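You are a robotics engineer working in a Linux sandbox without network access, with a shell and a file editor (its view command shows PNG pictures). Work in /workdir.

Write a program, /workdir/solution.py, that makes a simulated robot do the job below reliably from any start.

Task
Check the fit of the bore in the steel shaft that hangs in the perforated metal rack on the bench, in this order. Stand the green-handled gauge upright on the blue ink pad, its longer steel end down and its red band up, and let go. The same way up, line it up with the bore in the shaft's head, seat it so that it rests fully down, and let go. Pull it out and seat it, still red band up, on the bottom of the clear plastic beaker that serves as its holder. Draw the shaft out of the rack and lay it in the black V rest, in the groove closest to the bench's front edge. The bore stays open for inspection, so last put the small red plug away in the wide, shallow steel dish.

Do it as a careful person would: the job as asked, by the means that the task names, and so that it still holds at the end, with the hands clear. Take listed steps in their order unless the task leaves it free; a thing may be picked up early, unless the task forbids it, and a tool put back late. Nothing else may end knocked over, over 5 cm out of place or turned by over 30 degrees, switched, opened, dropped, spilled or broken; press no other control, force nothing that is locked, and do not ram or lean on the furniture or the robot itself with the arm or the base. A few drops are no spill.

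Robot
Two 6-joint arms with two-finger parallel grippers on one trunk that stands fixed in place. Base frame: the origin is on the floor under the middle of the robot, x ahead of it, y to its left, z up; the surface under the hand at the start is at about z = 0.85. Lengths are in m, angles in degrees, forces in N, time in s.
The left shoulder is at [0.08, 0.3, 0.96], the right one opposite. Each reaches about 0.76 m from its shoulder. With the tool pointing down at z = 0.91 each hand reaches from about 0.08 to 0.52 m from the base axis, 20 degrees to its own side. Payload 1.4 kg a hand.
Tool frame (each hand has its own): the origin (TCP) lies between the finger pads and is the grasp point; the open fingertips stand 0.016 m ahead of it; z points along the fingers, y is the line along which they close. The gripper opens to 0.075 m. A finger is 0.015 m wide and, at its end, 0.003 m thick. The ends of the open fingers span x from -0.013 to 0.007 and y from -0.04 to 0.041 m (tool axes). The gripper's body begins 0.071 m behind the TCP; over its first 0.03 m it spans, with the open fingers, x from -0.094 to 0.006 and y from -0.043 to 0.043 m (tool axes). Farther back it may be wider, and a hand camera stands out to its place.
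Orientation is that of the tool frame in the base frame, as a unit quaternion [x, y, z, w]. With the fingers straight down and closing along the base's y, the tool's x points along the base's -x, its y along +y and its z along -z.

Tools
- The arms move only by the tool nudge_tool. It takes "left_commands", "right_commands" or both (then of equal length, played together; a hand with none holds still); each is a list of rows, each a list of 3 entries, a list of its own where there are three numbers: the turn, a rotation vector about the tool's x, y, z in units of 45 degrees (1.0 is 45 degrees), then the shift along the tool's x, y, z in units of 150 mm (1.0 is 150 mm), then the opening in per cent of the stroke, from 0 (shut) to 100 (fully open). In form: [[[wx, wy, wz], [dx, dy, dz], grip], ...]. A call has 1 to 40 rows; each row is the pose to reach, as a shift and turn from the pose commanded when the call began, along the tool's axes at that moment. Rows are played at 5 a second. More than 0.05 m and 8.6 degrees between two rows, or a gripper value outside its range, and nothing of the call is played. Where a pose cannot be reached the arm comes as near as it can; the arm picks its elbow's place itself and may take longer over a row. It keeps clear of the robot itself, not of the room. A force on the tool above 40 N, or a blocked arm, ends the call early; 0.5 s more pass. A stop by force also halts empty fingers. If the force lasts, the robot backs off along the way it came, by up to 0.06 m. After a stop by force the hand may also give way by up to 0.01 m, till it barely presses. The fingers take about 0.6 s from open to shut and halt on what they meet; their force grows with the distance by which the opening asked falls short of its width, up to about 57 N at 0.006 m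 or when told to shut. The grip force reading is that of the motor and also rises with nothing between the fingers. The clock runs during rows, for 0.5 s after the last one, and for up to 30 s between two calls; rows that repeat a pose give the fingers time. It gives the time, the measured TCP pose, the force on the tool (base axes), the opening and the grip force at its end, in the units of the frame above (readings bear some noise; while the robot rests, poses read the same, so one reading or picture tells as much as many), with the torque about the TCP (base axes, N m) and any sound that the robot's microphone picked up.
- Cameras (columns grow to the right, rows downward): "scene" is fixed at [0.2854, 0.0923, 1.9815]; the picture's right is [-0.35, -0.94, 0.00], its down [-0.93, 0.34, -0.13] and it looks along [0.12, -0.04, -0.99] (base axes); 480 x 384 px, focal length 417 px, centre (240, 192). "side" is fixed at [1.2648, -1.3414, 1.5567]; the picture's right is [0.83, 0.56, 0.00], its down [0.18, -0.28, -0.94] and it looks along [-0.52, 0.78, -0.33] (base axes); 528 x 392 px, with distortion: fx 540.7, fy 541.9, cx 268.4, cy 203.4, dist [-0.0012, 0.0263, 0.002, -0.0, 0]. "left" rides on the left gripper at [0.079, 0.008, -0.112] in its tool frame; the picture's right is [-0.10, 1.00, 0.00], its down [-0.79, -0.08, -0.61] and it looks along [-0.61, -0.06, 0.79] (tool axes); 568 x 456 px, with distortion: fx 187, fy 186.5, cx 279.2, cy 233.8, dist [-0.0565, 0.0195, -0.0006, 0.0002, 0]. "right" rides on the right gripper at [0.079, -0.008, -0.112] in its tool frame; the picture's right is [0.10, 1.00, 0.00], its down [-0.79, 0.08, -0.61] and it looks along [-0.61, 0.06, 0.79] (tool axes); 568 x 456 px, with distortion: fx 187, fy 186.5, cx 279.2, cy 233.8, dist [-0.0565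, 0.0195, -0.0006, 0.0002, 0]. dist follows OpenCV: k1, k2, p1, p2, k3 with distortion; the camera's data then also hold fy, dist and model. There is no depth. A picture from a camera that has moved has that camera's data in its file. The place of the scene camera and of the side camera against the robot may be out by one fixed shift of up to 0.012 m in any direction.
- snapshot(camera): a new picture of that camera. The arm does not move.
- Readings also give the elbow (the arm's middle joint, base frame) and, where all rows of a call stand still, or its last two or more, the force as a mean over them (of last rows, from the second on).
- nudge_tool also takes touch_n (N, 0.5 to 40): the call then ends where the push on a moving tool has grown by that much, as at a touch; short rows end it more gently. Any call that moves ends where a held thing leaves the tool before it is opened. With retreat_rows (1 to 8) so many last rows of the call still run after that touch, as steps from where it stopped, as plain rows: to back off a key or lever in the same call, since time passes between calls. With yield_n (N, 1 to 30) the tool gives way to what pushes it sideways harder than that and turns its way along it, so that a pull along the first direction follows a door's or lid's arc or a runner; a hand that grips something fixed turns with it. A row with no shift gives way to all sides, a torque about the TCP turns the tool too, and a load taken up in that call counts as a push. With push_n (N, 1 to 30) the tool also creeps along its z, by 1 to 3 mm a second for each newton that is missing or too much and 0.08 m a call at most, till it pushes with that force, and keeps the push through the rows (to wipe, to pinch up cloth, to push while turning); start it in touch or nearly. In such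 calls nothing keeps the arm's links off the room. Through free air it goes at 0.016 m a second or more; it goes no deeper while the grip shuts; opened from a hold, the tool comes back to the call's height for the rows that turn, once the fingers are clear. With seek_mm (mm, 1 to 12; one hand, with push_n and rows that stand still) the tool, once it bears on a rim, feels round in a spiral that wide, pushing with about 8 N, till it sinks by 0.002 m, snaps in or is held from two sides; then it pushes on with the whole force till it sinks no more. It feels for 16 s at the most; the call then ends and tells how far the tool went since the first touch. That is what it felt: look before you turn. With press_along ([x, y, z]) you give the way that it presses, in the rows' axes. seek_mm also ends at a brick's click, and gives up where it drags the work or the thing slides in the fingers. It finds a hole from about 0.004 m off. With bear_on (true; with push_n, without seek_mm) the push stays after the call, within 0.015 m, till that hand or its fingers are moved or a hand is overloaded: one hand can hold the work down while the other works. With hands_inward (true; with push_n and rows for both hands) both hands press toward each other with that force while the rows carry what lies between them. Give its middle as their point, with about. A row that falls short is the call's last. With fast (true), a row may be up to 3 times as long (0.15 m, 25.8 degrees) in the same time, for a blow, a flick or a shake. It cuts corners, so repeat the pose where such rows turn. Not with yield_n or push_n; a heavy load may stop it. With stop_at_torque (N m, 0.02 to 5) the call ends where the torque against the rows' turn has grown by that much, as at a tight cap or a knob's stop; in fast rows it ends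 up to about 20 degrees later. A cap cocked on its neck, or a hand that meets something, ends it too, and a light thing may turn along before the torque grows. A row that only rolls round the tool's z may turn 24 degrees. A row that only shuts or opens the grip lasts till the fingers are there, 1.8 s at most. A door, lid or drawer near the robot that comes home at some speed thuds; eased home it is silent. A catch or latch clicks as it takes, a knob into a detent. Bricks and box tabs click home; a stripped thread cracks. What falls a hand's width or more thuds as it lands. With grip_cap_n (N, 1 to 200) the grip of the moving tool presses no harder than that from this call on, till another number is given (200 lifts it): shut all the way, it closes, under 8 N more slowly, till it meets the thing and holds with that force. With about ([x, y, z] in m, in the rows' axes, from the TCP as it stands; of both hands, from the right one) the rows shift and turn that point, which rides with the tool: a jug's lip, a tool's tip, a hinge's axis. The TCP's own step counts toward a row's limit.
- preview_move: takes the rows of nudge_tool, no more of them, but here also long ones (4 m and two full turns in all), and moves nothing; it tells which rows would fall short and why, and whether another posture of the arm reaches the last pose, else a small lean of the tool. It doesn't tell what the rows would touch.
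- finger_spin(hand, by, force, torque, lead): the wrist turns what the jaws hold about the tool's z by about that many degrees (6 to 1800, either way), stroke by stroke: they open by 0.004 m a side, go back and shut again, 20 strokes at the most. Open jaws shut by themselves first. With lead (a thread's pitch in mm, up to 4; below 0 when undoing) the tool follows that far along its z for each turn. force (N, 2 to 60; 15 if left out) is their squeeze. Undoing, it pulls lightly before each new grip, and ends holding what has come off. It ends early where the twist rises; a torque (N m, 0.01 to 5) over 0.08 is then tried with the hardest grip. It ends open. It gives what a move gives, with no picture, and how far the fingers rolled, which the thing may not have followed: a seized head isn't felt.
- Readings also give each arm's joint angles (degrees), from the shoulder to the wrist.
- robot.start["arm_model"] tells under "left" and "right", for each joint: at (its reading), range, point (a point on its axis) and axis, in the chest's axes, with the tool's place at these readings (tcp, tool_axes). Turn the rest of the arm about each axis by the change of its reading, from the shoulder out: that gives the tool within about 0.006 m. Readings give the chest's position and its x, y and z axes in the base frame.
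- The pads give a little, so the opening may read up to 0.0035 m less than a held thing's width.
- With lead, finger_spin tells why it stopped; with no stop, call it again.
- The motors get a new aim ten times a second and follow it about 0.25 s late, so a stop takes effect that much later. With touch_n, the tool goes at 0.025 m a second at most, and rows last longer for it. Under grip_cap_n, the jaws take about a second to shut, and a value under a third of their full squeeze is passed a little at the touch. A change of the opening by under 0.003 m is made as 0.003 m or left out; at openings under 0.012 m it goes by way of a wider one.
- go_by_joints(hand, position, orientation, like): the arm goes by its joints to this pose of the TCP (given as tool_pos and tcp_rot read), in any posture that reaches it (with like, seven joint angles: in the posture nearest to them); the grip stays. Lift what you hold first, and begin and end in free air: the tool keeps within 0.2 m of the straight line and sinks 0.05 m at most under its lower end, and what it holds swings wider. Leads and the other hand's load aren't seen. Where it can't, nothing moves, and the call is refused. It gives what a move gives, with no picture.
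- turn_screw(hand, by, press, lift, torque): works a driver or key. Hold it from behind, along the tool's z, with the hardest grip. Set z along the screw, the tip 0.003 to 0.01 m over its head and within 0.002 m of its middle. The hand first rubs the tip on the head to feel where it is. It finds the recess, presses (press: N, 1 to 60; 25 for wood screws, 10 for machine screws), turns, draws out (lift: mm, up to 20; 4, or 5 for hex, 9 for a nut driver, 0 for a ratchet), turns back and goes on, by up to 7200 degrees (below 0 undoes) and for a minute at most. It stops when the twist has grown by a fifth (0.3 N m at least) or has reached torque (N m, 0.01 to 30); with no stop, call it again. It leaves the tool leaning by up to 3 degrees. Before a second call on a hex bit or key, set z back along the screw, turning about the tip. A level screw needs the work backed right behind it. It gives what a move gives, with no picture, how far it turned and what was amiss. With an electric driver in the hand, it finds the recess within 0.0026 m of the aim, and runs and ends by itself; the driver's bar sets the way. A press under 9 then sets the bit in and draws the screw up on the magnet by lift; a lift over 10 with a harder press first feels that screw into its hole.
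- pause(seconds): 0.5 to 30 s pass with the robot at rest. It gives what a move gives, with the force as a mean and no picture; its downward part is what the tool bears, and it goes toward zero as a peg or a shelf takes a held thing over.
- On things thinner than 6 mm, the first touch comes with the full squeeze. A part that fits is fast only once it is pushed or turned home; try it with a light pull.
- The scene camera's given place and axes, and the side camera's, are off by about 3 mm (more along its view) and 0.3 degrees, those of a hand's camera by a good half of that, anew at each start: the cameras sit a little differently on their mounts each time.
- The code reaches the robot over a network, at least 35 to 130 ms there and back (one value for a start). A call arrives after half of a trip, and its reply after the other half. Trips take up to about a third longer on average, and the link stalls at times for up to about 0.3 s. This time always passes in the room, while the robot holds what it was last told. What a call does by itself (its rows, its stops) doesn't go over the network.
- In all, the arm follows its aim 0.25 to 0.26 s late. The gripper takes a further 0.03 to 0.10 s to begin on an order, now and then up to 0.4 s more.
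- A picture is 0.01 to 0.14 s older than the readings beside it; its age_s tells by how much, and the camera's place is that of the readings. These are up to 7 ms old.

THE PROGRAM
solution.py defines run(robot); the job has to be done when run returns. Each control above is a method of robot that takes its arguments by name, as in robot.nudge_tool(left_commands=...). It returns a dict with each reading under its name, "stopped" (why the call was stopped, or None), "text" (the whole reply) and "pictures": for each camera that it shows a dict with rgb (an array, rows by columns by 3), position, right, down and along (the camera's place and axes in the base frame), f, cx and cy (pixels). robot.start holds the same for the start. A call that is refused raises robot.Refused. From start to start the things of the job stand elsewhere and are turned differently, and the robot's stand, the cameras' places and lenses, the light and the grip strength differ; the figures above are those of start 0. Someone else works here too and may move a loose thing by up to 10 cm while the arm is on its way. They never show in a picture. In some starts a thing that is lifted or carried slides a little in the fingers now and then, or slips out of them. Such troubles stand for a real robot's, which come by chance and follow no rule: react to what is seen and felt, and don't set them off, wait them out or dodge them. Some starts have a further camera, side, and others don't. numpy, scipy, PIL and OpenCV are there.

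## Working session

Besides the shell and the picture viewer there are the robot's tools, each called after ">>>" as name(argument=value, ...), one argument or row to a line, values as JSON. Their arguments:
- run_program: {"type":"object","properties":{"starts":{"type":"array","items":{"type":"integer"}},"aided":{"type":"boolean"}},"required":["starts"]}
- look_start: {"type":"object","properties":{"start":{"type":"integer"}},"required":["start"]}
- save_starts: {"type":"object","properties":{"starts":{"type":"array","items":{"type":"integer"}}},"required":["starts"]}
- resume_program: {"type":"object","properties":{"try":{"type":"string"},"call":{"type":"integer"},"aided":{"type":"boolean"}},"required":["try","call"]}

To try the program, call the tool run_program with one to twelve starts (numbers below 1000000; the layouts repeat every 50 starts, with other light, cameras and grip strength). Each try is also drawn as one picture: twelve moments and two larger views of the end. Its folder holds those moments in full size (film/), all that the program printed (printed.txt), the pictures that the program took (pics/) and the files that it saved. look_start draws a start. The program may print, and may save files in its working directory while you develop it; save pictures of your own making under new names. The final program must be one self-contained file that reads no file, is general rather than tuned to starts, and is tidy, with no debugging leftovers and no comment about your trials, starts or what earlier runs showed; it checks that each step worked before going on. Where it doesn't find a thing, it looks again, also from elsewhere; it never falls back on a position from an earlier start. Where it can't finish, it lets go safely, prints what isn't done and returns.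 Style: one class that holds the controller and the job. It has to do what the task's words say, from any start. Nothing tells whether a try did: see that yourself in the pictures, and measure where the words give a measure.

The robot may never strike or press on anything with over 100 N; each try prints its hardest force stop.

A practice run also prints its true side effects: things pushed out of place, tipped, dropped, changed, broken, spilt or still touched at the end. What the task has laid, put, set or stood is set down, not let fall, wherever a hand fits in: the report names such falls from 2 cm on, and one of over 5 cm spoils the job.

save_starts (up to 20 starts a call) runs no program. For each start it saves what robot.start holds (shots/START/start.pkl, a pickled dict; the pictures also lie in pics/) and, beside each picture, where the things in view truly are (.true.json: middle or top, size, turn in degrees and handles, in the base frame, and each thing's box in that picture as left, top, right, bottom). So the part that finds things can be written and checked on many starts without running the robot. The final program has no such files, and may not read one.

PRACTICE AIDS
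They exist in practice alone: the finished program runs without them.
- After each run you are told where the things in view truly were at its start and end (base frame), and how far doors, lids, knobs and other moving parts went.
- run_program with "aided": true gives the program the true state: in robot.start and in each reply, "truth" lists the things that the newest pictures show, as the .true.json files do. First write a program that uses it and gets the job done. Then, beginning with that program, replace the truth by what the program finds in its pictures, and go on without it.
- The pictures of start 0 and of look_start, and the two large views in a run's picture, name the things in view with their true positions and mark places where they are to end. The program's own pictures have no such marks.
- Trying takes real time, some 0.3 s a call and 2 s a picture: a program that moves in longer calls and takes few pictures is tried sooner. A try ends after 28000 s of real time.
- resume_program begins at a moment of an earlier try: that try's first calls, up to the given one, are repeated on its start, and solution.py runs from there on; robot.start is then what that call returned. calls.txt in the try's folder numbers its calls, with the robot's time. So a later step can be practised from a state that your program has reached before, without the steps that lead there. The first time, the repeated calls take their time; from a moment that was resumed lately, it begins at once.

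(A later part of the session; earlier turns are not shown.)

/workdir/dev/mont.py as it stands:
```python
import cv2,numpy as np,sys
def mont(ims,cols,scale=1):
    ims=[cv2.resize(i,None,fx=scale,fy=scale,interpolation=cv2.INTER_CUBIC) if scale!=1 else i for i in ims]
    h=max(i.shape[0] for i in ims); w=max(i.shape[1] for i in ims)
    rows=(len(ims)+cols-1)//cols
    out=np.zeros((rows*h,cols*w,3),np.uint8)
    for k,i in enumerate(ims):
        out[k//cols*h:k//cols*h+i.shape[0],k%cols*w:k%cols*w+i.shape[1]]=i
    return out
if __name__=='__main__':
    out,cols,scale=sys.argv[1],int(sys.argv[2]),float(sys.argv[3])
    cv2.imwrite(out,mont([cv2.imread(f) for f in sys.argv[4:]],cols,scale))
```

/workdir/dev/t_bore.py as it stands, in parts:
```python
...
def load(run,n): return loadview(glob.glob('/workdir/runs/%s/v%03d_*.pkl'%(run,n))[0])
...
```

```bash
cd /workdir; export OMP_NUM_THREADS=1; sed -n '/> bring gauge bore/,$p' runs/025_start3/log.txt | sed 's/  */ /g; s/\[ /[/g; s/ \]/]/g' | cut -c1-190 | head -75
```

```text
 > bring gauge bore
PLAN gauge bore r:pad g 82 l 10 p 10 q5 56 q6 18 | r:bore g 82 l 10 p 10 q5 1 q6 3 1.0s
 > take gauge
 > grasp gauge
 #51 t115.0 r n37 at [354.4 -370.9 953.5] miss [-1.2 -0.2 -2.2] dq [0.1 0.3 0.1 0.3 0.2 0.1] gap 58.4 w0.0 
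 #52 look 13 right
 track gauge [13] True q 0.55 moved [-0.6 -0.4 -1.8] [0. -0.] err [-0.4 2. -1.3] tilt 0.0 true 0
 #53 t118.5 r n12 at [382.4 -417.7 942.] miss [-1. -0.4 -2.3] dq [0. 0.4 -0.1 0.6 0.4 0.4] gap 58.4 w0.0 
 #54 t119.9 r n3 at [384.8 -418. 944.7] miss [1.4 -0.7 0.5] dq [-0.1 0.5 -0.2 -0.8 0.1 -0.6] gap 18.0 w0.0 
 #55 t121.4 r n5 at [385.7 -418. 945.9] miss [2.3 -0.7 1.7] dq [-0. 0.6 -0.3 -1. 0.2 -0.4] gap 18.0 w2.6 T[386 -419 933]/1
 > draw_out right
 #56 t122.2 r n0 at [384.7 -418.3 967.3] miss [-0.1 -0.3 1.2] dq [-0.1 -0.3 -0.1 0.3 -0.2 0.1] gap 18.0 w2.6 T[385 -419 954]/1
 #57 t123.0 r n0 at [384.2 -418.1 975.1] miss [-0.6 -0.1 0.4] dq [-0.1 -0.4 -0. 0.6 -0.2 0.2] gap 18.0 w2.6 T[384 -419 962]/1
 #58 t123.9 r n2 at [384.2 -418.1 975.1] miss [-0.6 -0.1 0.4] dq [-0. -0.2 0. 0.2 -0. -0.] gap 18.0 w2.6 T[384 -419 962]/1
PLAN gauge bore r:bore g 82 l 10 p 10 q5 2 q6 2 0.5s
 > line_up gauge
 #59 t133.8 r n34 at [655.6 -12.6 1150.8] miss [-0.6 -0.1 -2.7] dq [0. -0. 0.2 0.4 -0. 0.2] gap 18.0 w2.6 T[654 -13 1135]/0
 #60 look 14 right
 #61 t141.3 l n34 at [582.7 -8.6 1059.7] miss [0.1 0.1 1.] dq [-0. -0.1 -0.2 0.4 -0.2 -0.] gap 75.2 w0.0 
 #62 t142.0 l n1 at [582.6 -8.6 1059.4] miss [0.1 0.1 0.7] dq [-0.1 -0.1 -0.2 0.3 -0.3 -0.2] gap 75.2 w0.0 
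 #63 look 15 left
 #64 t151.1 l n40 at [639.8 57.9 1065.] miss [-0.8 -0.8 0.7] dq [-0.1 -0.1 0. 0.1 -0.1 0.1] gap 75.2 w0.0 
 #65 t151.9 l n1 at [640.3 59.4 1064.7] miss [-0.2 0.7 0.4] dq [0. -0.1 -0. 0.2 -0.1 0.2] gap 75.2 w0.0 
 #66 look 16 left
 #67 t157.3 l n24 at [281.1 560.6 1154.2] miss [1. 0.6 4.2] dq [-0.1 -0.1 -0.5 -0.2 -0.1 -0.] gap 75.2 w0.0 
 track shaft [14] True q 0.45 moved [-0.9 -1.2 3.] [-0. -0.] err [-0.3 -0.6 3.] tilt 0.0 true 0
 track shaft [15] True q 0.46 moved [-0.6 -1.6 3.] [-0. -0.01] err [-0. -1. 3.] tilt 0.0 true 0
 track shaft [16] True q 0.43 moved [0.7 0.8 -0.] [-0.01 -0.01] err [1.3 1.5 -0.] tilt 0.0 true 0
 track gauge [14, 15, 16] True q 0.39 moved [-0.6 -0.1 -2.9] [0.23 -1.23] err [1.8 -0.3 -1.4] tilt 1.8 true 0
 #68 t160.0 r n6 at [655. -11.3 1136.7] miss [-0.1 1.5 -3.7] dq [0.1 0.4 -0.5 0.8 -0.2 0.1] gap 18.0 w2.6 T[654 -11 1120]/1
 #69 t160.9 r n2 at [655.2 -12.6 1136.5] miss [0.1 0.2 -3.9] dq [0.1 0.2 0.2 0.2 0.3 0.] gap 18.0 w2.6 T[654 -12 1120]/1
 > set_down gauge
 #70 t161.7 r n0 at [655.3 -12.6 1123.9] miss [0.2 0.3 -2.1] dq [0.1 0.2 0. 0.1 0.2 0.] gap 18.0 w2.6 T[654 -12 1107]/1
 #71 t162.5 r n0 at [655.2 -12.7 1122.3] miss [0.2 0.2 8.7] dq [0. -0.4 -0.1 -0.9 0.2 0.1] gap 18.0 w2.6 T[654 -12 1107]/3
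 #72 t163.3 r n0 at [656.3 -13.2 1121.3] miss [1.3 -0.3 9.6] dq [-0. -0.2 -0.4 -0.9 0.2 0.1] gap 18.0 w1.7 T[654 -11 1107]/3
 #73 t164.1 r n0 at [655.2 -10.2 1121.] miss [0.2 2.7 10.] dq [0.3 -0.2 -0.4 -1.1 0.3 -0.7] gap 18.0 w0.8 T[654 -10 1107]/4
 #74 t164.8 r n0 at [656.3 -12. 1121.] miss [1.3 0.9 10.] dq [0.1 0.4 -2.4 1.5 0.2 -0.4] gap 18.0 w0.8 T[654 -10 1107]/2
 #75 t165.6 r n0 at [657.6 -14.7 1121.6] miss [2.6 -1.8 10.6] dq [-0.3 0.4 -2.5 1.5 0. 0.6] gap 18.0 w0.8 T[655 -12 1106]/2
 #76 t166.4 r n0 at [657. -15.2 1121.7] miss [2. -2.3 10.7] dq [-0.4 -0.4 0. -1.5 -0. 1.2] gap 18.0 w0.8 T[655 -12 1106]/4
 #77 t167.1 r n0 at [654.8 -14.2 1121.3] miss [-0.2 -1.3 10.3] dq [-0.1 -1.1 2. -3.5 0. 0.4] gap 18.0 w0.8 T[654 -13 1107]/4
 #78 t167.9 r n0 at [653.5 -11.8 1121.] miss [-1.5 1.1 10.] dq [0.3 -1.1 1.7 -3. 0.4 -0.4] gap 18.0 w0.8 T[653 -11 1107]/4
 #79 t168.7 r n0 at [654.7 -13.3 1120.3] miss [-0.3 -0.4 9.3] dq [0.1 -0.6 0.2 -1. 0.4 0.1] gap 18.0 w0.8 T[652 -11 1107]/3
 #80 t169.4 r n0 at [654.7 -10.9 1120.5] miss [-0.3 2. 10.8] dq [0.3 -0.3 -0.8 -0.3 0.3 -0.7] gap 18.0 w-0.1 T[654 -11 1107]/3
 #81 t170.2 r n0 at [656.7 -12. 1120.5] miss [1.7 0.9 10.8] dq [0.1 0.5 -2.9 2. 0.2 -0.1] gap 18.0 w-0.1 T[654 -10 1107]/2
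 #82 t170.9 r n0 at [658. -13.9 1120.9] miss [3. -1. 11.2] dq [-0.2 0.4 -2.5 1.2 -0. 0.7] gap 18.0 w-0.1 T[656 -11 1106]/3
 #83 t171.7 r n0 at [657.2 -14.9 1120.7] miss [2.1 -2. 11.] dq [-0.5 -0.4 -0.2 -1.4 -0.7 1.3] gap 18.0 w-0.1 T[655 -11 1106]/4
 #84 t172.5 r n0 at [654.9 -14.5 1120.8] miss [-0.1 -1.6 11.1] dq [-0.2 -1.2 1.9 -3.6 -0.1 0.9] gap 18.0 w-0.1 T[654 -14 1106]/5
 #85 t173.2 r n0 at [653.4 -11.9 1120.5] miss [-1.6 1. 10.8] dq [0.2 -1.1 1.5 -2.8 0.4 -0.4] gap 18.0 w-0.1 T[652 -12 1107]/4
 #86 t174.0 r n0 at [654.6 -12.6 1119.9] miss [-0.4 0.3 10.2] dq [0.1 -0.6 0. -1. 0.2 0.2] gap 18.0 w-0.1 T[653 -11 1106]/4
 #87 t174.8 r n0 at [654.5 -10.7 1120.] miss [-0.5 2.2 10.2] dq [0.4 -0.3 -0.6 -0.4 0.7 -0.8] gap 18.0 w-1.0 T[653 -11 1107]/3
 #88 t175.5 r n0 at [656.2 -11.2 1119.6] miss [1.2 1.7 9.9] dq [0.1 0.4 -2.4 1.4 0.1 -0.2] gap 18.0 w-1.0 T[654 -9 1107]/3
 #89 t176.3 r n0 at [657.9 -14.6 1120.6] miss [2.8 -1.7 10.9] dq [-0.4 0.3 -2.2 1. -0.3 1.1] gap 18.0 w-1.0 T[655 -11 1106]/3
 #90 t177.1 r n0 at [656.4 -15. 1120.4] miss [1.4 -2.1 10.7] dq [-0.4 -0.6 0.4 -1.8 -0.3 1.4] gap 18.0 w-1.0 T[654 -12 1106]/4
 #91 t177.8 r n0 at [654.6 -13.9 1120.2] miss [-0.4 -1. 10.5] dq [-0.1 -1.2 2. -3.6 0. 0.7] gap 18.0 w-1.0 T[654 -13 1106]/5
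 #92 t178.6 r n0 at [653.2 -11.6 1119.9] miss [-1.8 1.3 10.2] dq [0.3 -1.1 1.5 -2.7 0.4 -0.4] gap 18.0 w-1.0 T[652 -11 1107]/4
 #93 t179.4 r n0 at [655.1 -12.2 1119.4] miss [0.1 0.7 9.7] dq [0.1 -0.4 -0.3 -0.8 0.2 0.4] gap 18.0 w-1.0 T[653 -10 1106]/3
 #94 t180.1 r n0 at [654.7 -11.2 1119.5] miss [-0.3 1.7 10.4] dq [0.3 -0.2 -1.1 0.2 0.5 -0.4] gap 18.0 w-1.9 T[653 -11 1107]/3
 #95 t180.9 r n0 at [656.2 -9.9 1119.3] miss [1.1 2.9 10.2] dq [0.2 0.7 -3.1 2.2 0.2 0.] gap 18.0 w-1.9 T[654 -9 1106]/2
 #96 t181.7 r n0 at [658.3 -13.5 1119.4] miss [3.2 -0.6 10.3] dq [-0.3 0.4 -2.2 0.7 -0.3 1.] gap 18.0 w-1.9 T[656 -10 1106]/3
 #97 t182.4 r n0 at [656.4 -15. 1119.9] miss [1.4 -2.1 10.8] dq [-0.4 -0.7 0.6 -2.1 -0.4 1.5] gap 18.0 w-1.9 T[654 -11 1106]/4
 #98 t183.2 r n0 at [653.9 -13.7 1119.5] miss [-1.1 -0.8 10.4] dq [-0.1 -1.3 2.2 -3.7 -0. 0.6] gap 18.0 w-1.9 T[653 -13 1106]/5
 #99 t183.9 r n0 at [652.5 -12. 1119.3] miss [-2.5 0.9 10.2] dq [0.3 -1.3 1.8 -2.7 0.5 -0.4] gap 18.0 w-1.9 T[651 -12 1107]/4
 #100 t184.7 r n0 at [654.7 -12.7 1119.] miss [-0.3 0.2 9.9] dq [0. -0.6 0.3 -1.4 0.1 0.1] gap 18.0 w-1.9 T[653 -10 1106]/4
 #101 t185.5 r n0 at [655.1 -9.8 1119.4] miss [0.1 3.1 10.9] dq [0.5 -0. -1.1 -0.3 0.8 -0.7] gap 18.0 w-2.8 T[654 -10 1107]/4
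 #102 t186.2 r n0 at [657.1 -11. 1118.8] miss [2.1 1.9 10.4] dq [0.2 0.8 -3.4 2.4 0.5 -0.] gap 18.0 w-2.8 T[655 -9 1106]/2
 #103 t187.0 r n0 at [658.4 -13.6 1119.2] miss [3.4 -0.7 10.8] dq [-0.3 0.5 -2.4 1. -0.1 1.1] gap 18.0 w-2.8 T[656 -10 1106]/3
 #104 t187.8 r n0 at [656.5 -14.2 1119.1] miss [1.5 -1.3 10.7] dq [-0.3 -0.5 0.1 -1.6 -0.1 1.3] gap 18.0 w-2.8 T[654 -11 1106]/4
 #105 t188.6 r n0 at [654.6 -13.8 1119.1] miss [-0.4 -0.9 10.7] dq [-0.1 -1.2 2. -3.6 0. 0.9] gap 18.0 w-2.8 T[653 -12 1106]/5
 #106 t189.3 r n0 at [653.4 -12.5 1118.5] miss [-1.6 0.4 10.1] dq [0.2 -1.2 1.8 -3. 0.3 -0.2] gap 18.0 w-2.8 T[652 -12 1106]/5
 #107 t190.1 r n0 at [655.4 -12.5 1118.1] miss [0.4 0.4 9.7] dq [0. -0.3 -0.4 -0.7 0. 0.3] gap 18.0 w-2.8 T[653 -10 1106]/4
Setback: the gauge doesn't go down.
 > recover
 #108 t190.8 l n0 at [280.2 560.3 1153.9] miss [0.2 0.1 -0.1] dq [-0. 0. 0. -0. -0. -0.] gap 75.2 w0.0 
 #109 t191.6 r n0 at [655.5 -13. 1119.1] miss [-0. -0.4 1.] dq [-0. -0.1 -0. 0. 0. 0.1] gap 18.0 w-2.8 T[653 -10 1106]/4
 #110 t192.8 r n3 at [655.4 -12.8 1122.2] miss [-0.1 -0.2 4.1] dq [0. -0.3 0.1 -0.5 0.1 0.1] gap 18.0 w2.6 T[654 -11 1106]/4
```

```bash
cd /workdir; export OMP_NUM_THREADS=1; cat > /tmp/a.py <<'E'
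import sys; sys.path.insert(0,'/workdir/dev')
from dbg import *
d,what,args=pickle.load(open('/workdir/runs/025_start3/s069_set_down.pkl','rb'))
print(d['holes'][2],d['bore0']); 
for k,v in d['T'].items(): print(k,v)
print(d['things']['shaft']); print(d['things']['gauge'])
E
python /tmp/a.py; cd dev; python show.py 025_start3 3 1.3 14 15 16; grep -a "track gauge\|> set_down" ../runs/025_start3/log.txt | sed 's/  */ /g' | head -30; grep -a -A3 "> set_down" ../runs/025_start3/log.txt | grep -a "#" | sed 's/  */ /g; s/ dq \[[^]]*\]//' | head -40
```

```text
[ 0.655  -0.0137  0.99  ] [0.005  0.0043 0.    ]
green plug gauge {'name': 'green plug gauge', 'centre': [0.649, -0.017, 1.12], 'size': [0.028, 0.027, 0.137], 'yaw': -157.0, 'tilt': 1, 'foot_top_z': [1.051, 1.189], 'c': array([ 0.649, -0.017,  1.12 ])}
ink pad_top {'name': 'ink pad', 'top': [0.377, -0.42, 0.864], 'size': [0.096, 0.058], 'yaw': -74.0, 'c': array([ 0.377, -0.42 ,  0.864])}
bore {'name': 'shaft bore at A4', 'top': [0.65, -0.018, 0.999], 'size': [0.028, 0.028], 'yaw': -90.0, 'c': array([ 0.65 , -0.018,  0.999])}
beaker_top {'name': 'beaker', 'top': [0.352, -0.235, 0.854], 'size': [0.041, 0.041], 'yaw': 178.0, 'c': array([ 0.352, -0.235,  0.854])}
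steel shaft {'name': 'steel shaft', 'centre': [0.65, -0.018, 0.948], 'size': [0.047, 0.047, 0.18], 'yaw': -16.0, 'tilt': 0, 'foot_top_z': [0.858, 1.038], 'c': array([ 0.65 , -0.018,  0.948])}
black V rest front groove_top {'name': 'black V rest front groove', 'top': [0.61, -0.35, 0.868], 'size': [0.19, 0.05], 'yaw': -90.0, 'c': array([ 0.61 , -0.35 ,  0.868])}
red bore plug {'name': 'red bore plug', 'centre': [0.432, 0.012, 0.867], 'size': [0.034, 0.034, 0.034], 'yaw': 112.0, 'tilt': 0, 'foot_top_z': [0.85, 0.884], 'c': array([0.432, 0.012, 0.867])}
steel parts dish {'name': 'steel parts dish', 'centre': [0.399, 0.203, 0.871], 'size': [0.15, 0.146, 0.042], 'yaw': 21.0, 'tilt': 0, 'foot_top_z': [0.85, 0.892], 'c': array([0.399, 0.203, 0.871])}
plastic beaker {'name': 'plastic beaker', 'centre': [0.352, -0.235, 0.893], 'size': [0.068, 0.066, 0.085], 'yaw': 178.0, 'tilt': 0, 'foot_top_z': [0.85, 0.935], 'c': array([ 0.352, -0.235,  0.893])}
ink pad {'name': 'ink pad', 'centre': [0.412, -0.41, 0.858], 'size': [0.11, 0.144, 0.016], 'yaw': -74.0, 'tilt': 0, 'foot_top_z': [0.85, 0.866], 'c': array([ 0.412, -0.41 ,  0.858])}
left bench drawer {'name': 'left bench drawer', 'centre': [0.483, 0.42, 0.74], 'handles': [[0.304, 0.42, 0.75]], 'moves': 'slides', 'axis': [-1.0, 0.0, 0.0], 'now': 0.0, 'shut_open': [0.0, 0.34], 'c': array([0.483, 0.42 , 0.74 ])}
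right bench drawer {'name': 'right bench drawer', 'centre': [0.483, -0.479, 0.74], 'handles': [[0.304, -0.48, 0.75]], 'moves': 'slides', 'axis': [-1.0, 0.0, 0.0], 'now': 0.0, 'shut_open': [0.0, 0.34], 'c': array([ 0.483, -0.479,  0.74 ])}
leak tester start button {'name': 'leak tester start button', 'centre': [0.61, 0.478, 0.886], 'handles': [[0.606, 0.478, 0.886]], 'moves': 'slides', 'axis': [1.0, 0.0, 0.0], 'now': -0.0, 'shut_open': [0.0, 0.004], 'c': array([0.61 , 0.478, 0.886])}
leak tester power switch {'name': 'leak tester power switch', 'centre': [0.607, 0.527, 0.879], 'handles': [[0.602, 0.527, 0.879]], 'moves': 'turns', 'axis': [1.0, 0.0, 0.0], 'pivot': [0.619, 0.527, 0.879], 'now': 0.0, 'shut_open': [0.0, 90.0], 'c': array([0.607, 0.527, 0.879])}
laser marker door {'name': 'laser marker door', 'centre': [0.69, 0.709, 1.061], 'handles': [[0.648, 0.604, 1.053]], 'moves': 'turns', 'axis': [0.0, 0.0, -1.0], 'pivot': [0.684, 0.852, 0.0], 'now': 0.0, 'shut_open': [0.0, 115.0], 'c': array([0.69 , 0.709, 1.061])}
clamp wedge bolt {'name': 'clamp wedge bolt', 'centre': [0.82, 0.34, 1.138], 'handles': [[0.82, 0.307, 1.138]], 'moves': 'slides', 'axis': [0.0, 1.0, 0.0], 'now': 0.0, 'shut_open': [0.0, 0.072], 'c': array([0.82 , 0.34 , 1.138])}
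red sealing clamp {'name': 'red sealing clamp', 'centre': [0.891, 0.45, 1.232], 'handles': [[0.908, 0.45, 1.313]], 'moves': 'turns', 'axis': [0.0, 1.0, 0.0], 'pivot': [0.875, 0.45, 1.126], 'now': 100.0, 'shut_open': [0.0, 100.0], 'c': array([0.891, 0.45 , 1.232])}
inspection stamp {'name': 'inspection stamp', 'centre': [0.905, -0.305, 0.887], 'size': [0.042, 0.028, 0.074], 'yaw': -90.0, 'tilt': 0, 'foot_top_z': [0.85, 0.924], 'c': array([ 0.905, -0.305,  0.887])}
route card {'name': 'route card', 'centre': [0.66, -0.7, 0.85], 'size': [0.127, 0.076, 0.0], 'yaw': -86.0, 'tilt': 0, 'foot_top_z': [0.85, 0.85], 'c': array([ 0.66, -0.7 ,  0.85])}
wire brush {'name': 'wire brush', 'centre': [1.01, 0.05, 0.87], 'size': [0.266, 0.03, 0.04], 'yaw': -87.0, 'tilt': 0, 'foot_top_z': [0.85, 0.89], 'handles': [[1.006, 0.126, 0.883]], 'c': array([1.01, 0.05, 0.87])}
[[ 1.      0.      0.      0.6556]
 [-0.      1.      0.     -0.0131]
 [-0.     -0.      1.      0.858 ]
 [ 0.      0.      0.      1.    ]]
[[-0.991   0.1305  0.0298  0.6538]
 [-0.1303 -0.9914  0.0081 -0.0125]
 [ 0.0306  0.0041  0.9995  1.0661]
 [ 0.      0.      0.      1.    ]]
 track gauge [8] True q 0.49 moved [-0.9 3.2 -0.6] [ 0.51 -0. ] err [-0.3 1.8 0.1] tilt 90.0 true 90
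 track gauge [9, 10] True q 0.45 moved [-0.7 0.7 -0.8] [-0.09 0.71] err [-0.5 1.8 3.9] tilt 0.6 true 1
 > set_down gauge
 track gauge [11, 12] True q 0.45 moved [ 1.9 -0.5 1.3] [0. 0.] err [0.3 2.4 1.8] tilt 0.0 true 0
 track gauge [13] True q 0.55 moved [-0.6 -0.4 -1.8] [ 0. -0.] err [-0.4 2. -1.3] tilt 0.0 true 0
 track gauge [14, 15, 16] True q 0.39 moved [-0.6 -0.1 -2.9] [ 0.23 -1.23] err [ 1.8 -0.3 -1.4] tilt 1.8 true 0
 > set_down gauge
 track gauge [21, 22, 23] True q 0.43 moved [ 1.5 -2.6 0. ] [0.98 1.48] err [ 1.8 -1.6 -1.6] tilt 1.7 true 1
 > set_down gauge
 track gauge [28, 29, 30] True q 0.44 moved [ 0.5 -1.6 -0.1] [-0.54 0.13] err [ 2.1 -4.3 -1.2] tilt 0.5 true 1
 > set_down gauge
 track gauge [35, 36, 37] True q 0.46 moved [0.3 2.3 0.4] [ 0.6 -0.14] err [ 2.5 -1.2 -0.9] tilt 0.9 true 1
 > set_down gauge
 track gauge [43, 44, 45] True q 0.43 moved [-0. -1.4 0.3] [ 0.58 -0.08] err [ 2.9 -2.2 -0.7] tilt 0.6 true 1
 > set_down gauge
 track gauge [51, 52, 53] True q 0.42 moved [-0.4 0.4 -0.2] [-1.08 0.97] err [ 1.3 -2.9 -1.3] tilt 1.3 true 2
 > set_down gauge
 track gauge [58, 59, 60] True q 0.46 moved [-0.1 1.3 -0.3] [ 1.21 -0.99] err [ 2.1 -0.3 -1.3] tilt 1.9 true 2
 > set_down gauge
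 track gauge [66, 67, 68] True q 0.44 moved [ 0.5 -0.4 0.4] [-0.12 0.07] err [ 2.5 -1.3 -1.4] tilt 0.4 true 2
 > set_down gauge
 track gauge [73, 74, 75] True q 0.45 moved [-1.1 0.6 -0.8] [-0.66 -0.23] err [ 1.7 -1.9 -1.4] tilt 0.6 true 2
 > set_down gauge
 track gauge [80, 81, 82] True q 0.45 moved [ 0.8 -1.6 0.8] [0.46 0.04] err [ 2.2 -2.7 -1.4] tilt 0.5 true 1
 > set_down gauge
 track gauge [87, 88, 89] True q 0.45 moved [-0.3 1.1 0. ] [-0.26 -0.01] err [ 1.7 -1.8 -1.2] tilt 0.5 true 2
 > set_down gauge
 track gauge [95, 96, 97] True q 0.44 moved [0.2 1.8 0.7] [ 0.09 -0.06] err [ 2.6 0.1 -0.3] tilt 0.2 true 2
 > set_down gauge
 #43 t93.6 r n0 at [ 380.1 -420.5 954.7] miss [ 0.3 -0.4 0.9] gap 20.4 w2.6 T[ 383 -419 944]/0
 #44 t94.4 r n0 at [ 380.1 -420.5 943.2] miss [ 0.3 -0.3 2.9] gap 20.4 w2.6 T[ 383 -419 933]/0
 #45 t95.9 r n5 at [ 380.2 -420.6 942.6] miss [ 0.4 -0.4 2.3] gap 20.4 w-1.0 T[ 384 -419 932]/0
 #70 t161.7 r n0 at [ 655.3 -12.6 1123.9] miss [ 0.2 0.3 -2.1] gap 18.0 w2.6 T[ 654 -12 1107]/1
 #71 t162.5 r n0 at [ 655.2 -12.7 1122.3] miss [0.2 0.2 8.7] gap 18.0 w2.6 T[ 654 -12 1107]/3
 #72 t163.3 r n0 at [ 656.3 -13.2 1121.3] miss [ 1.3 -0.3 9.6] gap 18.0 w1.7 T[ 654 -11 1107]/3
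 #135 t255.8 r n0 at [ 658. -11.6 1123.1] miss [ 1.2 2.3 -1.1] gap 18.0 w2.6 T[ 656 -10 1107]/1
 #136 t256.6 r n0 at [ 656.9 -12.7 1122.9] miss [ 0.2 1.2 10.3] gap 18.0 w2.6 T[ 655 -11 1107]/2
 #137 t257.4 r n0 at [ 657.6 -12.9 1121.4] miss [0.9 1. 8.8] gap 18.0 w1.7 T[ 655 -10 1107]/3
 #202 t354.7 r n0 at [ 656.4 -12.4 1134.3] miss [-0.4 0.5 2.3] gap 18.0 w2.6 T[ 655 -12 1118]/1
 #203 t355.5 r n0 at [ 656.6 -12.5 1123.4] miss [-0.2 0.4 -0.8] gap 18.0 w2.6 T[ 655 -12 1107]/1
 #204 t356.3 r n0 at [ 656.9 -12.8 1122.7] miss [0.1 0.1 9.6] gap 18.0 w2.6 T[ 655 -12 1106]/2
 #269 t452.6 r n0 at [ 658.1 -13.4 1123.3] miss [ 1. 0.6 -1.8] gap 18.0 w2.6 T[ 655 -10 1107]/1
 #270 t453.4 r n0 at [ 657.2 -13.9 1122.7] miss [0.2 0.1 9.9] gap 18.0 w2.6 T[ 655 -10 1107]/2
 #271 t454.2 r n0 at [ 657.4 -13.3 1121. ] miss [0.4 0.7 8.8] gap 18.0 w1.7 T[ 655 -11 1107]/2
 #339 t562.9 r n0 at [ 656.6 -13.2 1123.4] miss [-0.4 0.9 -2.8] gap 18.0 w2.6 T[ 655 -12 1107]/2
 #340 t563.6 r n0 at [ 658.2 -13.6 1122.4] miss [1.2 0.5 9.2] gap 18.0 w2.6 T[ 656 -11 1106]/3
 #341 t564.4 r n0 at [ 657.5 -13.3 1121.4] miss [0.6 0.8 9.5] gap 18.0 w1.7 T[ 656 -11 1106]/3
 #408 t669.8 r n0 at [ 659.1 -11.8 1123.5] miss [ 1.3 1.1 -1. ] gap 18.0 w2.6 T[ 657 -12 1107]/1
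 #409 t670.6 r n0 at [ 658.4 -12.1 1122.1] miss [0.6 0.8 8.5] gap 18.0 w2.6 T[ 657 -12 1106]/1
 #410 t671.4 r n0 at [ 658.9 -11.8 1121.7] miss [ 1.2 1.1 10.1] gap 18.0 w1.7 T[ 657 -11 1106]/2
 #475 t776.0 r n0 at [ 657. -15.3 1123.6] miss [ 0.2 -0.7 -3.9] gap 18.0 w2.6 T[ 654 -12 1107]/2
 #476 t776.8 r n0 at [ 657.7 -14.9 1122.8] miss [ 0.9 -0.3 9.6] gap 18.0 w2.6 T[ 655 -12 1106]/3
 #477 t777.6 r n0 at [ 657.3 -14. 1121.4] miss [0.6 0.6 8.8] gap 18.0 w1.7 T[ 655 -12 1106]/3
 #545 t885.8 r n0 at [ 657.6 -14.1 1123.3] miss [ 0.5 0.3 -2.6] gap 18.0 w2.6 T[ 656 -13 1106]/2
 #546 t886.6 r n0 at [ 656.9 -14.5 1122.6] miss [-0.2 -0.1 9.7] gap 18.0 w2.6 T[ 656 -13 1106]/3
 #547 t887.3 r n0 at [ 657.2 -14.6 1120.9] miss [ 0.2 -0.2 8.7] gap 18.0 w1.7 T[ 656 -13 1106]/3
 #613 t986.4 r n0 at [ 657.3 -14.2 1126.6] miss [ 0. 0.4 -0.2] gap 18.0 w2.6 T[ 655 -13 1110]/1
 #614 t987.2 r n0 at [ 657.2 -14.1 1123.2] miss [-0.1 0.5 6.7] gap 18.0 w2.6 T[ 655 -13 1106]/2
 #615 t987.9 r n0 at [ 657.9 -13.5 1122.3] miss [0.6 1.1 9.7] gap 18.0 w2.6 T[ 656 -12 1106]/3
 #681 t1087.3 r n0 at [ 657.1 -14.3 1123.8] miss [ 0.2 0.2 -1.6] gap 18.0 w2.6 T[ 655 -12 1107]/2
 #682 t1088.1 r n0 at [ 657. -14.1 1122.6] miss [0.1 0.4 8.9] gap 18.0 w2.6 T[ 655 -12 1106]/3
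 #683 t1088.9 r n0 at [ 656.6 -13.6 1121.7] miss [-0.3 0.9 9.3] gap 18.0 w1.7 T[ 655 -12 1106]/3
 #749 t1185.2 r n0 at [ 656.5 -14.1 1128.1] miss [-0.3 -0.3 -0.6] gap 18.0 w2.6 T[ 654 -12 1111]/1
 #750 t1186.1 r n0 at [ 656.9 -13.7 1123.1] miss [0.2 0.1 5.4] gap 18.0 w2.6 T[ 655 -13 1106]/2
 #751 t1186.9 r n0 at [ 657.9 -13.1 1122.7] miss [ 1.1 0.7 10.2] gap 18.0 w2.6 T[ 657 -12 1106]/3
 #820 t1297.9 r n0 at [ 657.4 -14.5 1123.6] miss [ 0.4 0.3 -1.2] gap 18.0 w2.6 T[ 654 -11 1107]/1
 #821 t1298.7 r n0 at [ 657. -15.1 1122.6] miss [ 0. -0.3 9.5] gap 18.0 w2.6 T[ 654 -11 1107]/3
 #822 t1299.5 r n0 at [ 657. -15. 1121.4] miss [ 0. -0.2 9. ] gap 18.0 w1.7 T[ 654 -12 1106]/3
```

View /workdir/v/a.png

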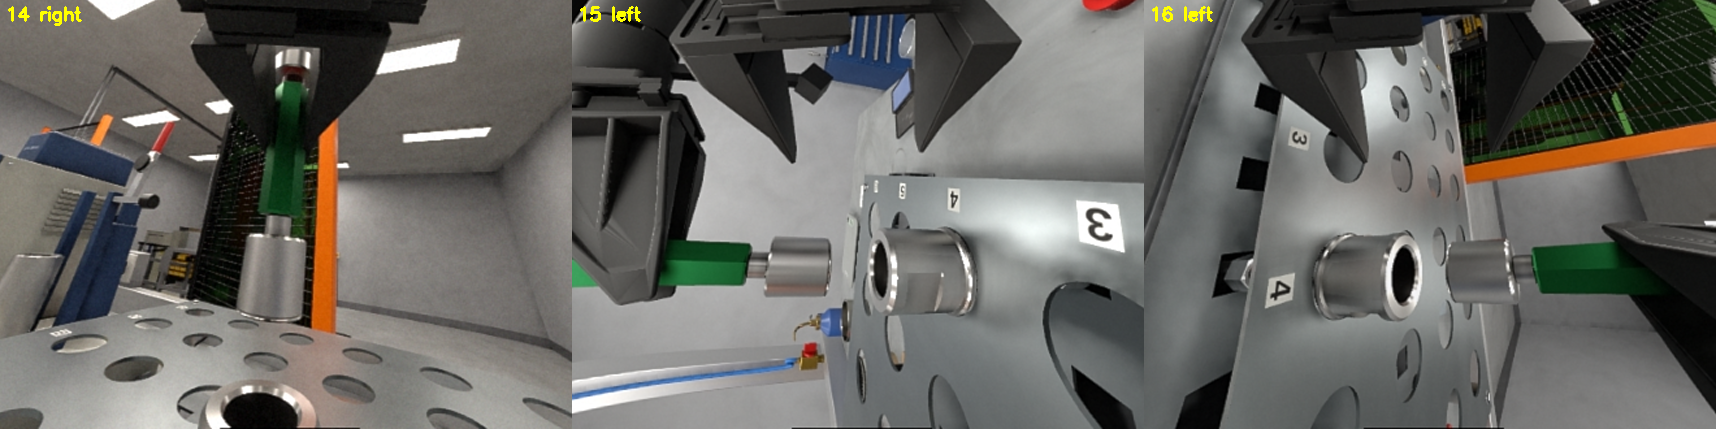

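```bash
cd /workdir; for r in 025_start0 014_start0 014_start21; do echo "## $r"; sed -n '/> bring gauge bore/,$p' runs/$r/log.txt | sed -n '/track gauge \[.*,.*,.*\]/,$p' | sed 's/  */ /g; s/\[ /[/g; s/ \]/]/g; s/ dq \[[^]]*\]//' | cut -c1-150 | head -22; done; cat > /tmp/a.py <<'E'
import sys,glob; sys.path.insert(0,'/workdir/dev')
from dbg import *
for f in sorted(glob.glob('/workdir/runs/025_start0/s*_set_down.pkl'))[:2]:
    d,what,args=pickle.load(open(f,'rb'))
    print(f,d['holes'][2],d['bore0'],d['things']['shaft'][:3,3])
E
python /tmp/a.py
```

```text
## 025_start0
## 014_start0
## 014_start21
 track gauge [19, 20, 21] True q 0.43 moved [0.7 5.2 -2.8] [-0.43 0.26] err [-2.1 0.2 -1.2] tilt 0.9 true 0
 #76 t176.2 r n5 at [606.8 21.6 1115.7] miss [1. 1.4 -7.3] gap 17.8 w2.6 T[605 24 1116]/2 
 #77 t177.4 r n2 at [606.2 19.8 1121.6] miss [0.4 -0.5 -1.4] gap 17.8 w2.6 T[604 23 1122]/1 
 > set_down gauge
 > slide right
 #78 t178.7 r n4 at [606. 19.8 1106.1] miss [0.2 -0.4 -5.1] gap 17.8 w2.6 T[604 22 1107]/1 
 #79 t180.1 r n4 at [605.8 21. 1103.8] miss [-0.2 0.7 8.3] gap 17.8 w2.6 T[604 23 1105]/0 
 #80 t181.4 r n4 at [605.6 21.8 1103.1] miss [-0.4 1.5 9.5] gap 17.8 w1.7 T[604 23 1105]/1 
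 #81 t184.4 r n12 at [606.3 22.5 1090.4] miss [0.4 2.2 -2.6] gap 17.8 w0.8 T[606 23 1092]/1 
 #82 t185.7 r n4 at [605.8 21.7 1076.5] miss [-0.1 1.5 -3.6] gap 17.8 w1.7 T[605 23 1078]/1 
 #83 t187.1 r n4 at [606.3 20.6 1066.2] miss [0.4 0.4 -0.8] gap 17.8 w2.1 T[605 22 1068]/1 
 > bear {'right': -1.0}
 #84 t188.6 r n5 at [605.1 21.6 1064.7] miss [-0.8 1.4 -2.4] gap 17.8 w-1.0 T[604 23 1068]/1 
 > bear {'right': 0.0}
 #85 t190.2 r n5 at [604.7 22.1 1065.1] miss [-1.2 1.9 -1.9] gap 17.8 w0.0 T[604 23 1068]/1 
 #86 t191.7 r n3 at [605. 21.7 1065.1] miss [-0.9 1.5 -1.9] gap 57.9 w0.0 
 #87 t193.7 r n7 at [561.5 -4.3 1082.7] miss [0.5 0.8 -3.4] gap 57.9 w0.0 
 #88 look 22 right
 #89 look 23 scene
 track gauge [22, 23] True q 0.41 moved [-1.3 1.5 0.5] [0. -0.] err [-1.1 1.6 1.] tilt 0.0 true 0
 > bring gauge beaker
PLAN gauge beaker r:bore g128 l 10 p 10 q5 1 q6 -2 | r:beaker g128 l 10 p 10 q5 23 q6 2 1.2s
/workdir/runs/025_start0/s045_set_down.pkl [0.6575 0.0863 0.99  ] [0.0075 0.0043 0.    ] [0.6579 0.0856 0.858 ]
/workdir/runs/025_start0/s079_set_down.pkl [0.6575 0.0863 0.99  ] [0.0075 0.0043 0.    ] [0.6579 0.0856 0.858 ]
```

```bash
cd /workdir; for r in 025_start0; do echo "## $r"; grep -a -n "bring\|set_down\|track gauge" runs/$r/log.txt | head -14;  sed -n '/^   #7[6-9] t/,$p' runs/$r/log.txt | sed 's/  */ /g; s/\[ /[/g; s/ \]/]/g; s/ dq \[[^]]*\]//' | cut -c1-150 | head -32; done; grep -n "" runs/014_start0/log.txt | tail -5 | cut -c1-150; head -c 1500 runs/025_start3/printed.txt; tail -n 12 runs/025_start3/calls.txt | cut -c1-200
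```

```text
## 025_start0
51:  > bring gauge pad
57: track gauge [9] True q 0.51 moved [-1.8  3.2 -0.3] [-0.04  0.  ] err [-1.4  3.7  0.4] tilt 90.0 true 90
74: track gauge [10, 11] True q 0.41 moved [ 3.4 -1.  -2. ] [1.41 0.56] err [-2.7 -0.5  0.9] tilt 1.3 true 0
76:  > set_down gauge
85: track gauge [12, 13] True q 0.42 moved [-0.6  1.1 -2.6] [-0. -0.] err [-2.7  1.2 -2.1] tilt 0.0 true 0
86:  > bring gauge bore
94: track gauge [14] True q 0.51 moved [ 2.2 -2.7  4.6] [-0. -0.] err [-0.5 -1.4  5.1] tilt 0.0 true 0
121: track gauge [16, 17] True q 0.42 moved [ 0.2 -4.3 -3.4] [-0.4   0.53] err [-0.7 -2.3 -2.7] tilt 1.0 true 1
124:  > set_down gauge
145: track gauge [18, 19] True q 0.58 moved [2.4 3.1 1.2] [0. 0.] err [2.8 2.4 1.7] tilt 0.0 true 0
146:  > bring gauge beaker
153: track gauge [20] True q 0.71 moved [-0.6 -3.3  0.1] [0. 0.] err [ 2.2 -0.9  0.6] tilt 0.0 true 0
199:  > bring gauge beaker
234:  > bring gauge beaker
 #77 t172.5 r n28 at [280.1 -561. 1150.1] miss [0. -1. 0.3] gap 58.2 w0.0 
 track shaft [15] False q 0.00 moved [0. 0. 0.] [0. 0.] err [0.4 -0.7 0.] tilt 0.0 true 0
 track shaft [16] True q 0.47 moved [0.1 -0.8 2.4] [0.02 0.] err [0.5 -1.5 2.4] tilt 0.0 true 0
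 track shaft [17] True q 0.44 moved [6.5 2.3 0.3] [-0.01 0.01] err [6.9 1.7 0.3] tilt 0.0 true 0
 track gauge [16, 17] True q 0.42 moved [0.2 -4.3 -3.4] [-0.4 0.53] err [-0.7 -2.3 -2.7] tilt 1.0 true 1
 #78 t174.1 l n2 at [658. 88.7 1189.3] miss [-1.7 -1.1 2.5] gap 26.8 w2.6 T[655 84 1129]/0
 #79 t175.1 l n2 at [658.7 89.9 1188.3] miss [-1. 0.1 1.5] gap 26.8 w2.6 T[656 85 1129]/0
 > set_down gauge
 #80 t175.8 l n0 at [659.8 90.4 1179.] miss [0.1 0.6 0.7] gap 26.8 w2.6 T[657 86 1119]/0
 #81 t176.6 l n0 at [660.7 90. 1166.3] miss [1.2 0.1 -2.2] gap 26.8 w2.6 T[657 85 1106]/0
 #82 t177.4 l n0 at [659.2 91.2 1159.4] miss [-0.5 1.4 3.2] gap 26.8 w2.6 T[657 87 1099]/0
 #83 t178.2 l n0 at [659.4 88.3 1158.3] miss [-0.6 -1.4 9.4] gap 26.8 w2.6 T[658 86 1099]/1
 #84 t178.9 l n0 at [660. 89.4 1157.1] miss [-0. -0.3 9.4] gap 26.8 w1.7 T[658 86 1099]/1
 #85 t179.7 l n0 at [661. 92.4 1157.] miss [1. 2.7 10.6] gap 26.8 w0.8 T[659 88 1099]/1
 #86 t180.5 l n0 at [660.4 89.1 1152.6] miss [0.8 -0.7 6.2] gap 26.8 w0.8 T[657 87 1094]/1
 #87 t181.3 l n0 at [660.1 85.8 1152.4] miss [0.4 -4. 6.] gap 26.8 w0.8 T[658 85 1093]/0
 #88 t182.0 l n0 at [656.8 86.9 1152.6] miss [-3.1 -2.8 6.2] gap 26.8 w0.8 T[656 86 1093]/1
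 #89 t182.8 l n0 at [656.7 90.6 1152.1] miss [-3.3 0.9 5.7] gap 26.8 w0.8 T[655 86 1093]/1
 #90 t183.6 l n0 at [657.8 93.5 1151.4] miss [-2.1 3.8 5.] gap 26.8 w0.8 T[655 89 1093]/1
 #91 t184.3 l n0 at [658.4 89.8 1146.7] miss [-1.2 -0. 0.3] gap 26.8 w0.8 T[656 88 1088]/1
 #92 t185.1 l n0 at [658.7 89.5 1137.9] miss [-0.9 -0.4 1.2] gap 26.8 w1.7 T[656 88 1079]/1
 #93 t185.9 l n0 at [658.6 89.7 1133.7] miss [-1.1 -0.1 2.9] gap 26.8 w2.1 T[656 88 1075]/0
 #94 t187.4 l n5 at [659. 88.9 1126.4] miss [-0.5 -1. -4.4] gap 26.8 w-1.0 T[657 87 1069]/0
 #95 t189.0 l n5 at [658.5 88.6 1125.9] miss [-1. -1.3 -4.9] gap 26.8 w0.0 T[656 87 1068]/0
 #96 t190.3 l n3 at [658.5 89. 1125.5] miss [-0.9 -0.9 -5.3] gap 66.8 w0.0 
 #97 t192.5 l n8 at [608.9 110.5 1131.3] miss [0.2 -0.3 -0.1] gap 66.8 w0.0 
 #98 look 18 left
 #99 look 19 scene
 track gauge [18, 19] True q 0.58 moved [2.4 3.1 1.2] [0. 0.] err [2.8 2.4 1.7] tilt 0.0 true 0
 > bring gauge beaker
PLAN gauge beaker l:bore g127 l 10 p 10 q5 3 q6 2 | l:beaker g127 l 10 p 10 q5 27 q6 6 1.0s
 > take gauge
138:    ~~~~~~~~~^^^^^^^^^^^^^^^^^^^^^^^^^^^^^^^^^^^^^^^^^^^^^^^^^^^^^^^^^^^^^^^^^^^^^^^^^^^^^
139:  File "/workdir/dev/job.py", line 829, in move
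140:    raise Setback(f"a move ended early: {self.readings['stopped'] or 'out of reach'}")
141:job.Setback: a move ended early: stopped in row 4 (left hand): the arm was blocked; the commanded pose is now the measured one
142:
860 1329.2 s nudge_tool
861 1330.0 s go_by_joints
862 1331.0 s nudge_tool
863 1336.2 s nudge_tool
864 1337.1 s go_by_joints
865 1337.8 s go_by_joints
866 1339.0 s nudge_tool
867 1339.8 s nudge_tool
868 1340.7 s go_by_joints
869 1341.4 s go_by_joints
870 1342.6 s nudge_tool
871 1343.5 s nudge_tool
```

```bash
cd /workdir; export OMP_NUM_THREADS=1; grep -a "locate shaft\|track shaft\|track gauge \[.*,.*,.*\]" runs/025_start3/log.txt | sed 's/  */ /g; s/\[ /[/g; s/ \]/]/g' | cut -c1-110 | head -32; cat dev/tshow.py; cat dev/t_bore.py | head -40
```

```text
 locate shaft True [656. -13. 858.] err [0.6 0.6 0.] tilt 0.0 true 0 rack q [0.33 0.17] n 2 3s
 track shaft [14] True q 0.45 moved [-0.9 -1.2 3.] [-0. -0.] err [-0.3 -0.6 3.] tilt 0.0 true 0
 track shaft [15] True q 0.46 moved [-0.6 -1.6 3.] [-0. -0.01] err [-0. -1. 3.] tilt 0.0 true 0
 track shaft [16] True q 0.43 moved [0.7 0.8 -0.] [-0.01 -0.01] err [1.3 1.5 -0.] tilt 0.0 true 0
 track gauge [14, 15, 16] True q 0.39 moved [-0.6 -0.1 -2.9] [0.23 -1.23] err [1.8 -0.3 -1.4] tilt 1.8 true 0
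 locate shaft True [657. -16. 858.] err [1.8 -2. 0.] tilt 0.0 true 0 rack q [0.33] n 1 0s
 track shaft [21] True q 0.38 moved [-0.9 2.1 2.6] [0. -0.] err [0.9 0.1 2.6] tilt 0.0 true 0
 track shaft [22] True q 0.47 moved [-1.6 2.8 3.2] [-0.02 -0.01] err [0.2 0.8 3.2] tilt 0.0 true 0
 track shaft [23] True q 0.46 moved [-1.3 1.5 0.7] [-0.01 0.01] err [0.5 -0.5 0.7] tilt 0.0 true 0
 track gauge [21, 22, 23] True q 0.43 moved [1.5 -2.6 0.] [0.98 1.48] err [1.8 -1.6 -1.6] tilt 1.7 true 1
 locate shaft True [657. -17. 858.] err [2.2 -3.6 0.] tilt 0.0 true 0 rack q [0.31 0.31 0.2 0.17] n 10 5s
 track shaft [28] True q 0.41 moved [-3.1 2.9 3.5] [-0. -0.01] err [-0.9 -0.7 3.5] tilt 0.0 true 0
 track shaft [29] True q 0.49 moved [-2.5 4.5 2.9] [-0.02 -0.01] err [-0.4 0.9 2.9] tilt 0.0 true 0
 track shaft [30] True q 0.45 moved [-3.2 3.8 0.9] [0. -0.01] err [-1. 0.2 0.9] tilt 0.0 true 0
 track gauge [28, 29, 30] True q 0.44 moved [0.5 -1.6 -0.1] [-0.54 0.13] err [2.1 -4.3 -1.2] tilt 0.5 true 1
 locate shaft True [658. -15. 858.] err [2.9 -1.6 0.] tilt 0.0 true 0 rack q [0.35] n 1 0s
 track shaft [35] True q 0.51 moved [-2.4 1.6 2.9] [-0.01 -0.] err [0.5 -0. 2.9] tilt 0.0 true 0
 track shaft [36] True q 0.48 moved [-2.8 3.3 2.2] [-0.02 -0.01] err [0.1 1.7 2.2] tilt 0.0 true 0
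 track shaft [37] True q 0.47 moved [-3.1 1.4 -0.] [-0. 0.01] err [-0.2 -0.2 -0.] tilt 0.0 true 0
 track gauge [35, 36, 37] True q 0.46 moved [0.3 2.3 0.4] [0.6 -0.14] err [2.5 -1.2 -0.9] tilt 0.9 true 1
 locate shaft True [658. -16. 858.] err [2.7 -2.6 0.] tilt 0.0 true 0 rack q [0.3 0.3 0.3 0.21] n 10 7s
 track shaft [43] True q 0.45 moved [-2.2 2.6 2.6] [-0. -0.] err [0.5 0.1 2.6] tilt 0.0 true 0
 track shaft [44] True q 0.47 moved [-3.1 4.4 1.5] [-0.01 -0.01] err [-0.3 1.8 1.5] tilt 0.0 true 0
 track shaft [45] True q 0.44 moved [2. 3.1 -2.3] [-0. 0.] err [4.8 0.6 -2.3] tilt 0.0 true 0
 track gauge [43, 44, 45] True q 0.43 moved [-0. -1.4 0.3] [0.58 -0.08] err [2.9 -2.2 -0.7] tilt 0.6 true 1
 locate shaft True [657. -16. 858.] err [1.9 -2.8 0.] tilt 0.0 true 0 rack q [0.3 0.3 0.22 0.2] n 10 6s
 track shaft [51] True q 0.43 moved [-1.7 3.1 2.6] [-0.01 -0.] err [0.2 0.2 2.6] tilt 0.0 true 0
 track shaft [52] True q 0.48 moved [-2.1 4.5 1.3] [-0.01 0.] err [-0.2 1.7 1.3] tilt 0.0 true 0
 track shaft [53] True q 0.45 moved [-1.3 6. 1.] [-0.01 -0.01] err [0.6 3.1 1.] tilt 0.0 true 0
 track gauge [51, 52, 53] True q 0.42 moved [-0.4 0.4 -0.2] [-1.08 0.97] err [1.3 -2.9 -1.3] tilt 1.3 true 2
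 locate shaft True [657. -15. 858.] err [2. -1.4 0.] tilt 0.0 true 0 rack q [0.32 0.31 0.22 0.2] n 10 6s
 track shaft [58] True q 0.49 moved [-1.7 1.6 3.] [-0.01 -0.] err [0.3 0.2 3.] tilt 0.0 true 0
from show import *
import glob
def tview(run,specs,s=2.2,half=105):
    ims=[]
    for sp in specs:
        f=glob.glob('/workdir/runs/%s/t%03d_%s*.pkl'%(run,int(sp.split(':')[0]),(sp+':').split(':')[1]))[0]
        name,ns,p0,p1,things=pickle.load(open(f,'rb'))
        for n in ns:
            v=loadview(glob.glob('/workdir/runs/%s/v%03d_*.pkl'%(run,n))[0])
            class R: start=v.read
            J=BoreCheck(R); J.holes=v.holes; J.things=things; model=J.model_of(name); k=s*(2.5 if v.camera=='scene' else 1)
            im=canvas(v,k)
            for t in terms_of(model,[v],p1): dots(im,trace(t,p1[None])[0],k,(0,255,0) if t.directions is not None else (255,255,0),0.7)
            c=project(v,place(p1@lift(MID.get(name,0.02)))[None])[0]; c=np.clip(c,half*s/k,np.array(v.rgb.shape[1::-1])-half*s/k)
            im=cv2.getRectSubPix(im,(int(2*half*s),)*2,tuple(float(a) for a in c*k)); im=im if v.camera=='scene' else np.ascontiguousarray(im[::-1,::-1])
            cv2.putText(im,'%d %s %s'%(n,v.camera,name),(5,20),0,0.6,(255,255,0),2); ims.append(im)
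    return ims
if __name__=='__main__':
    ims=[]
    for a in sys.argv[2:]:
        run,sp=a.split('/'); ims+=tview(run,sp.split(','))
    save('/workdir/v/a.png',mont(ims,int(sys.argv[1])))
from tshow import *
def load(run,n): return loadview(glob.glob('/workdir/runs/%s/v%03d_*.pkl'%(run,n))[0])
def overlay(J,v,names,s=3.5,half=85,at=None):
    im=canvas(v,s)
    for name in names:
        for t in terms_of(J.model_of(name),[v],J.things[name]): dots(im,trace(t,J.things[name][None])[0],s,(0,255,0) if t.directions is not None else (255,255,0),0.8)
    c=project(v,at[None])[0]
    im=cv2.getRectSubPix(im,(int(2*half*s*0.75),int(2*half*s*1.1)),tuple(float(a) for a in c*s)); im=np.ascontiguousarray(im[::-1,::-1])
    cv2.putText(im,'%d %s'%(v.n,v.camera),(5,20),0,0.6,(255,255,0),2); return im
if __name__=='__main__':
  ims=[]
  for run,pairs in [('012_start21',[(20,22),(23,25)]),('012_start3',eval(sys.argv[1]))]:
    for ns in pairs:
        V=[load(run,n) for n in ns]
        for v in V: v.pose=getattr(v,'pose0',v.pose)
        class R: start=V[0].read
        J=BoreCheck(R); J.holes=V[0].holes; J.things=V[-1].things; J.things['shaft']=shift(J.holes[2]-[0,0,0.132])
        S=J.things['shaft']
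        for v in V:
            piv=shift(place(S@lift(0.17)))
            p,q=fit(J.model_of('shaft'),[v],S,piv,np.r_[[0.2*DEG]*3,[0.003]*3])
            print(run,v.n,'shaft q %.2f'%q,mm(place(p@lift(0.18))-place(S@lift(0.18))),dg(untwist(inverse(S)@p)[:2]))
            v.pose=S@inverse(p)@v.pose
        hand=V[0].camera; G=J.things['gauge']; T=V[0].T
        for W in (V[:1],V[1:],V):
            p,q=fit(J.model_of('gauge'),W,G,V[0].tools[hand],np.array([1.5,5,1.5,5,2,4])*([DEG]*3+[0.001]*3))
            print('   gauge q %.2f'%q,'mid-bore',mm(place(p@lift(0.0685))-place(S@lift(0.141))),'true',mm(T['green plug gauge']['c']-T['bore']['c']),'axis',dg(p[:2,2]),T['green plug gauge']['tilt'],'foot',mm(place(p)-place(S@lift(0.18))))
        J.things['gauge']=p
        ims+=[overlay(J,v,['shaft','gauge'],at=place(S@lift(0.2))) for v in V]
  save('/workdir/v/a.png',mont(ims[-6:],3))
```

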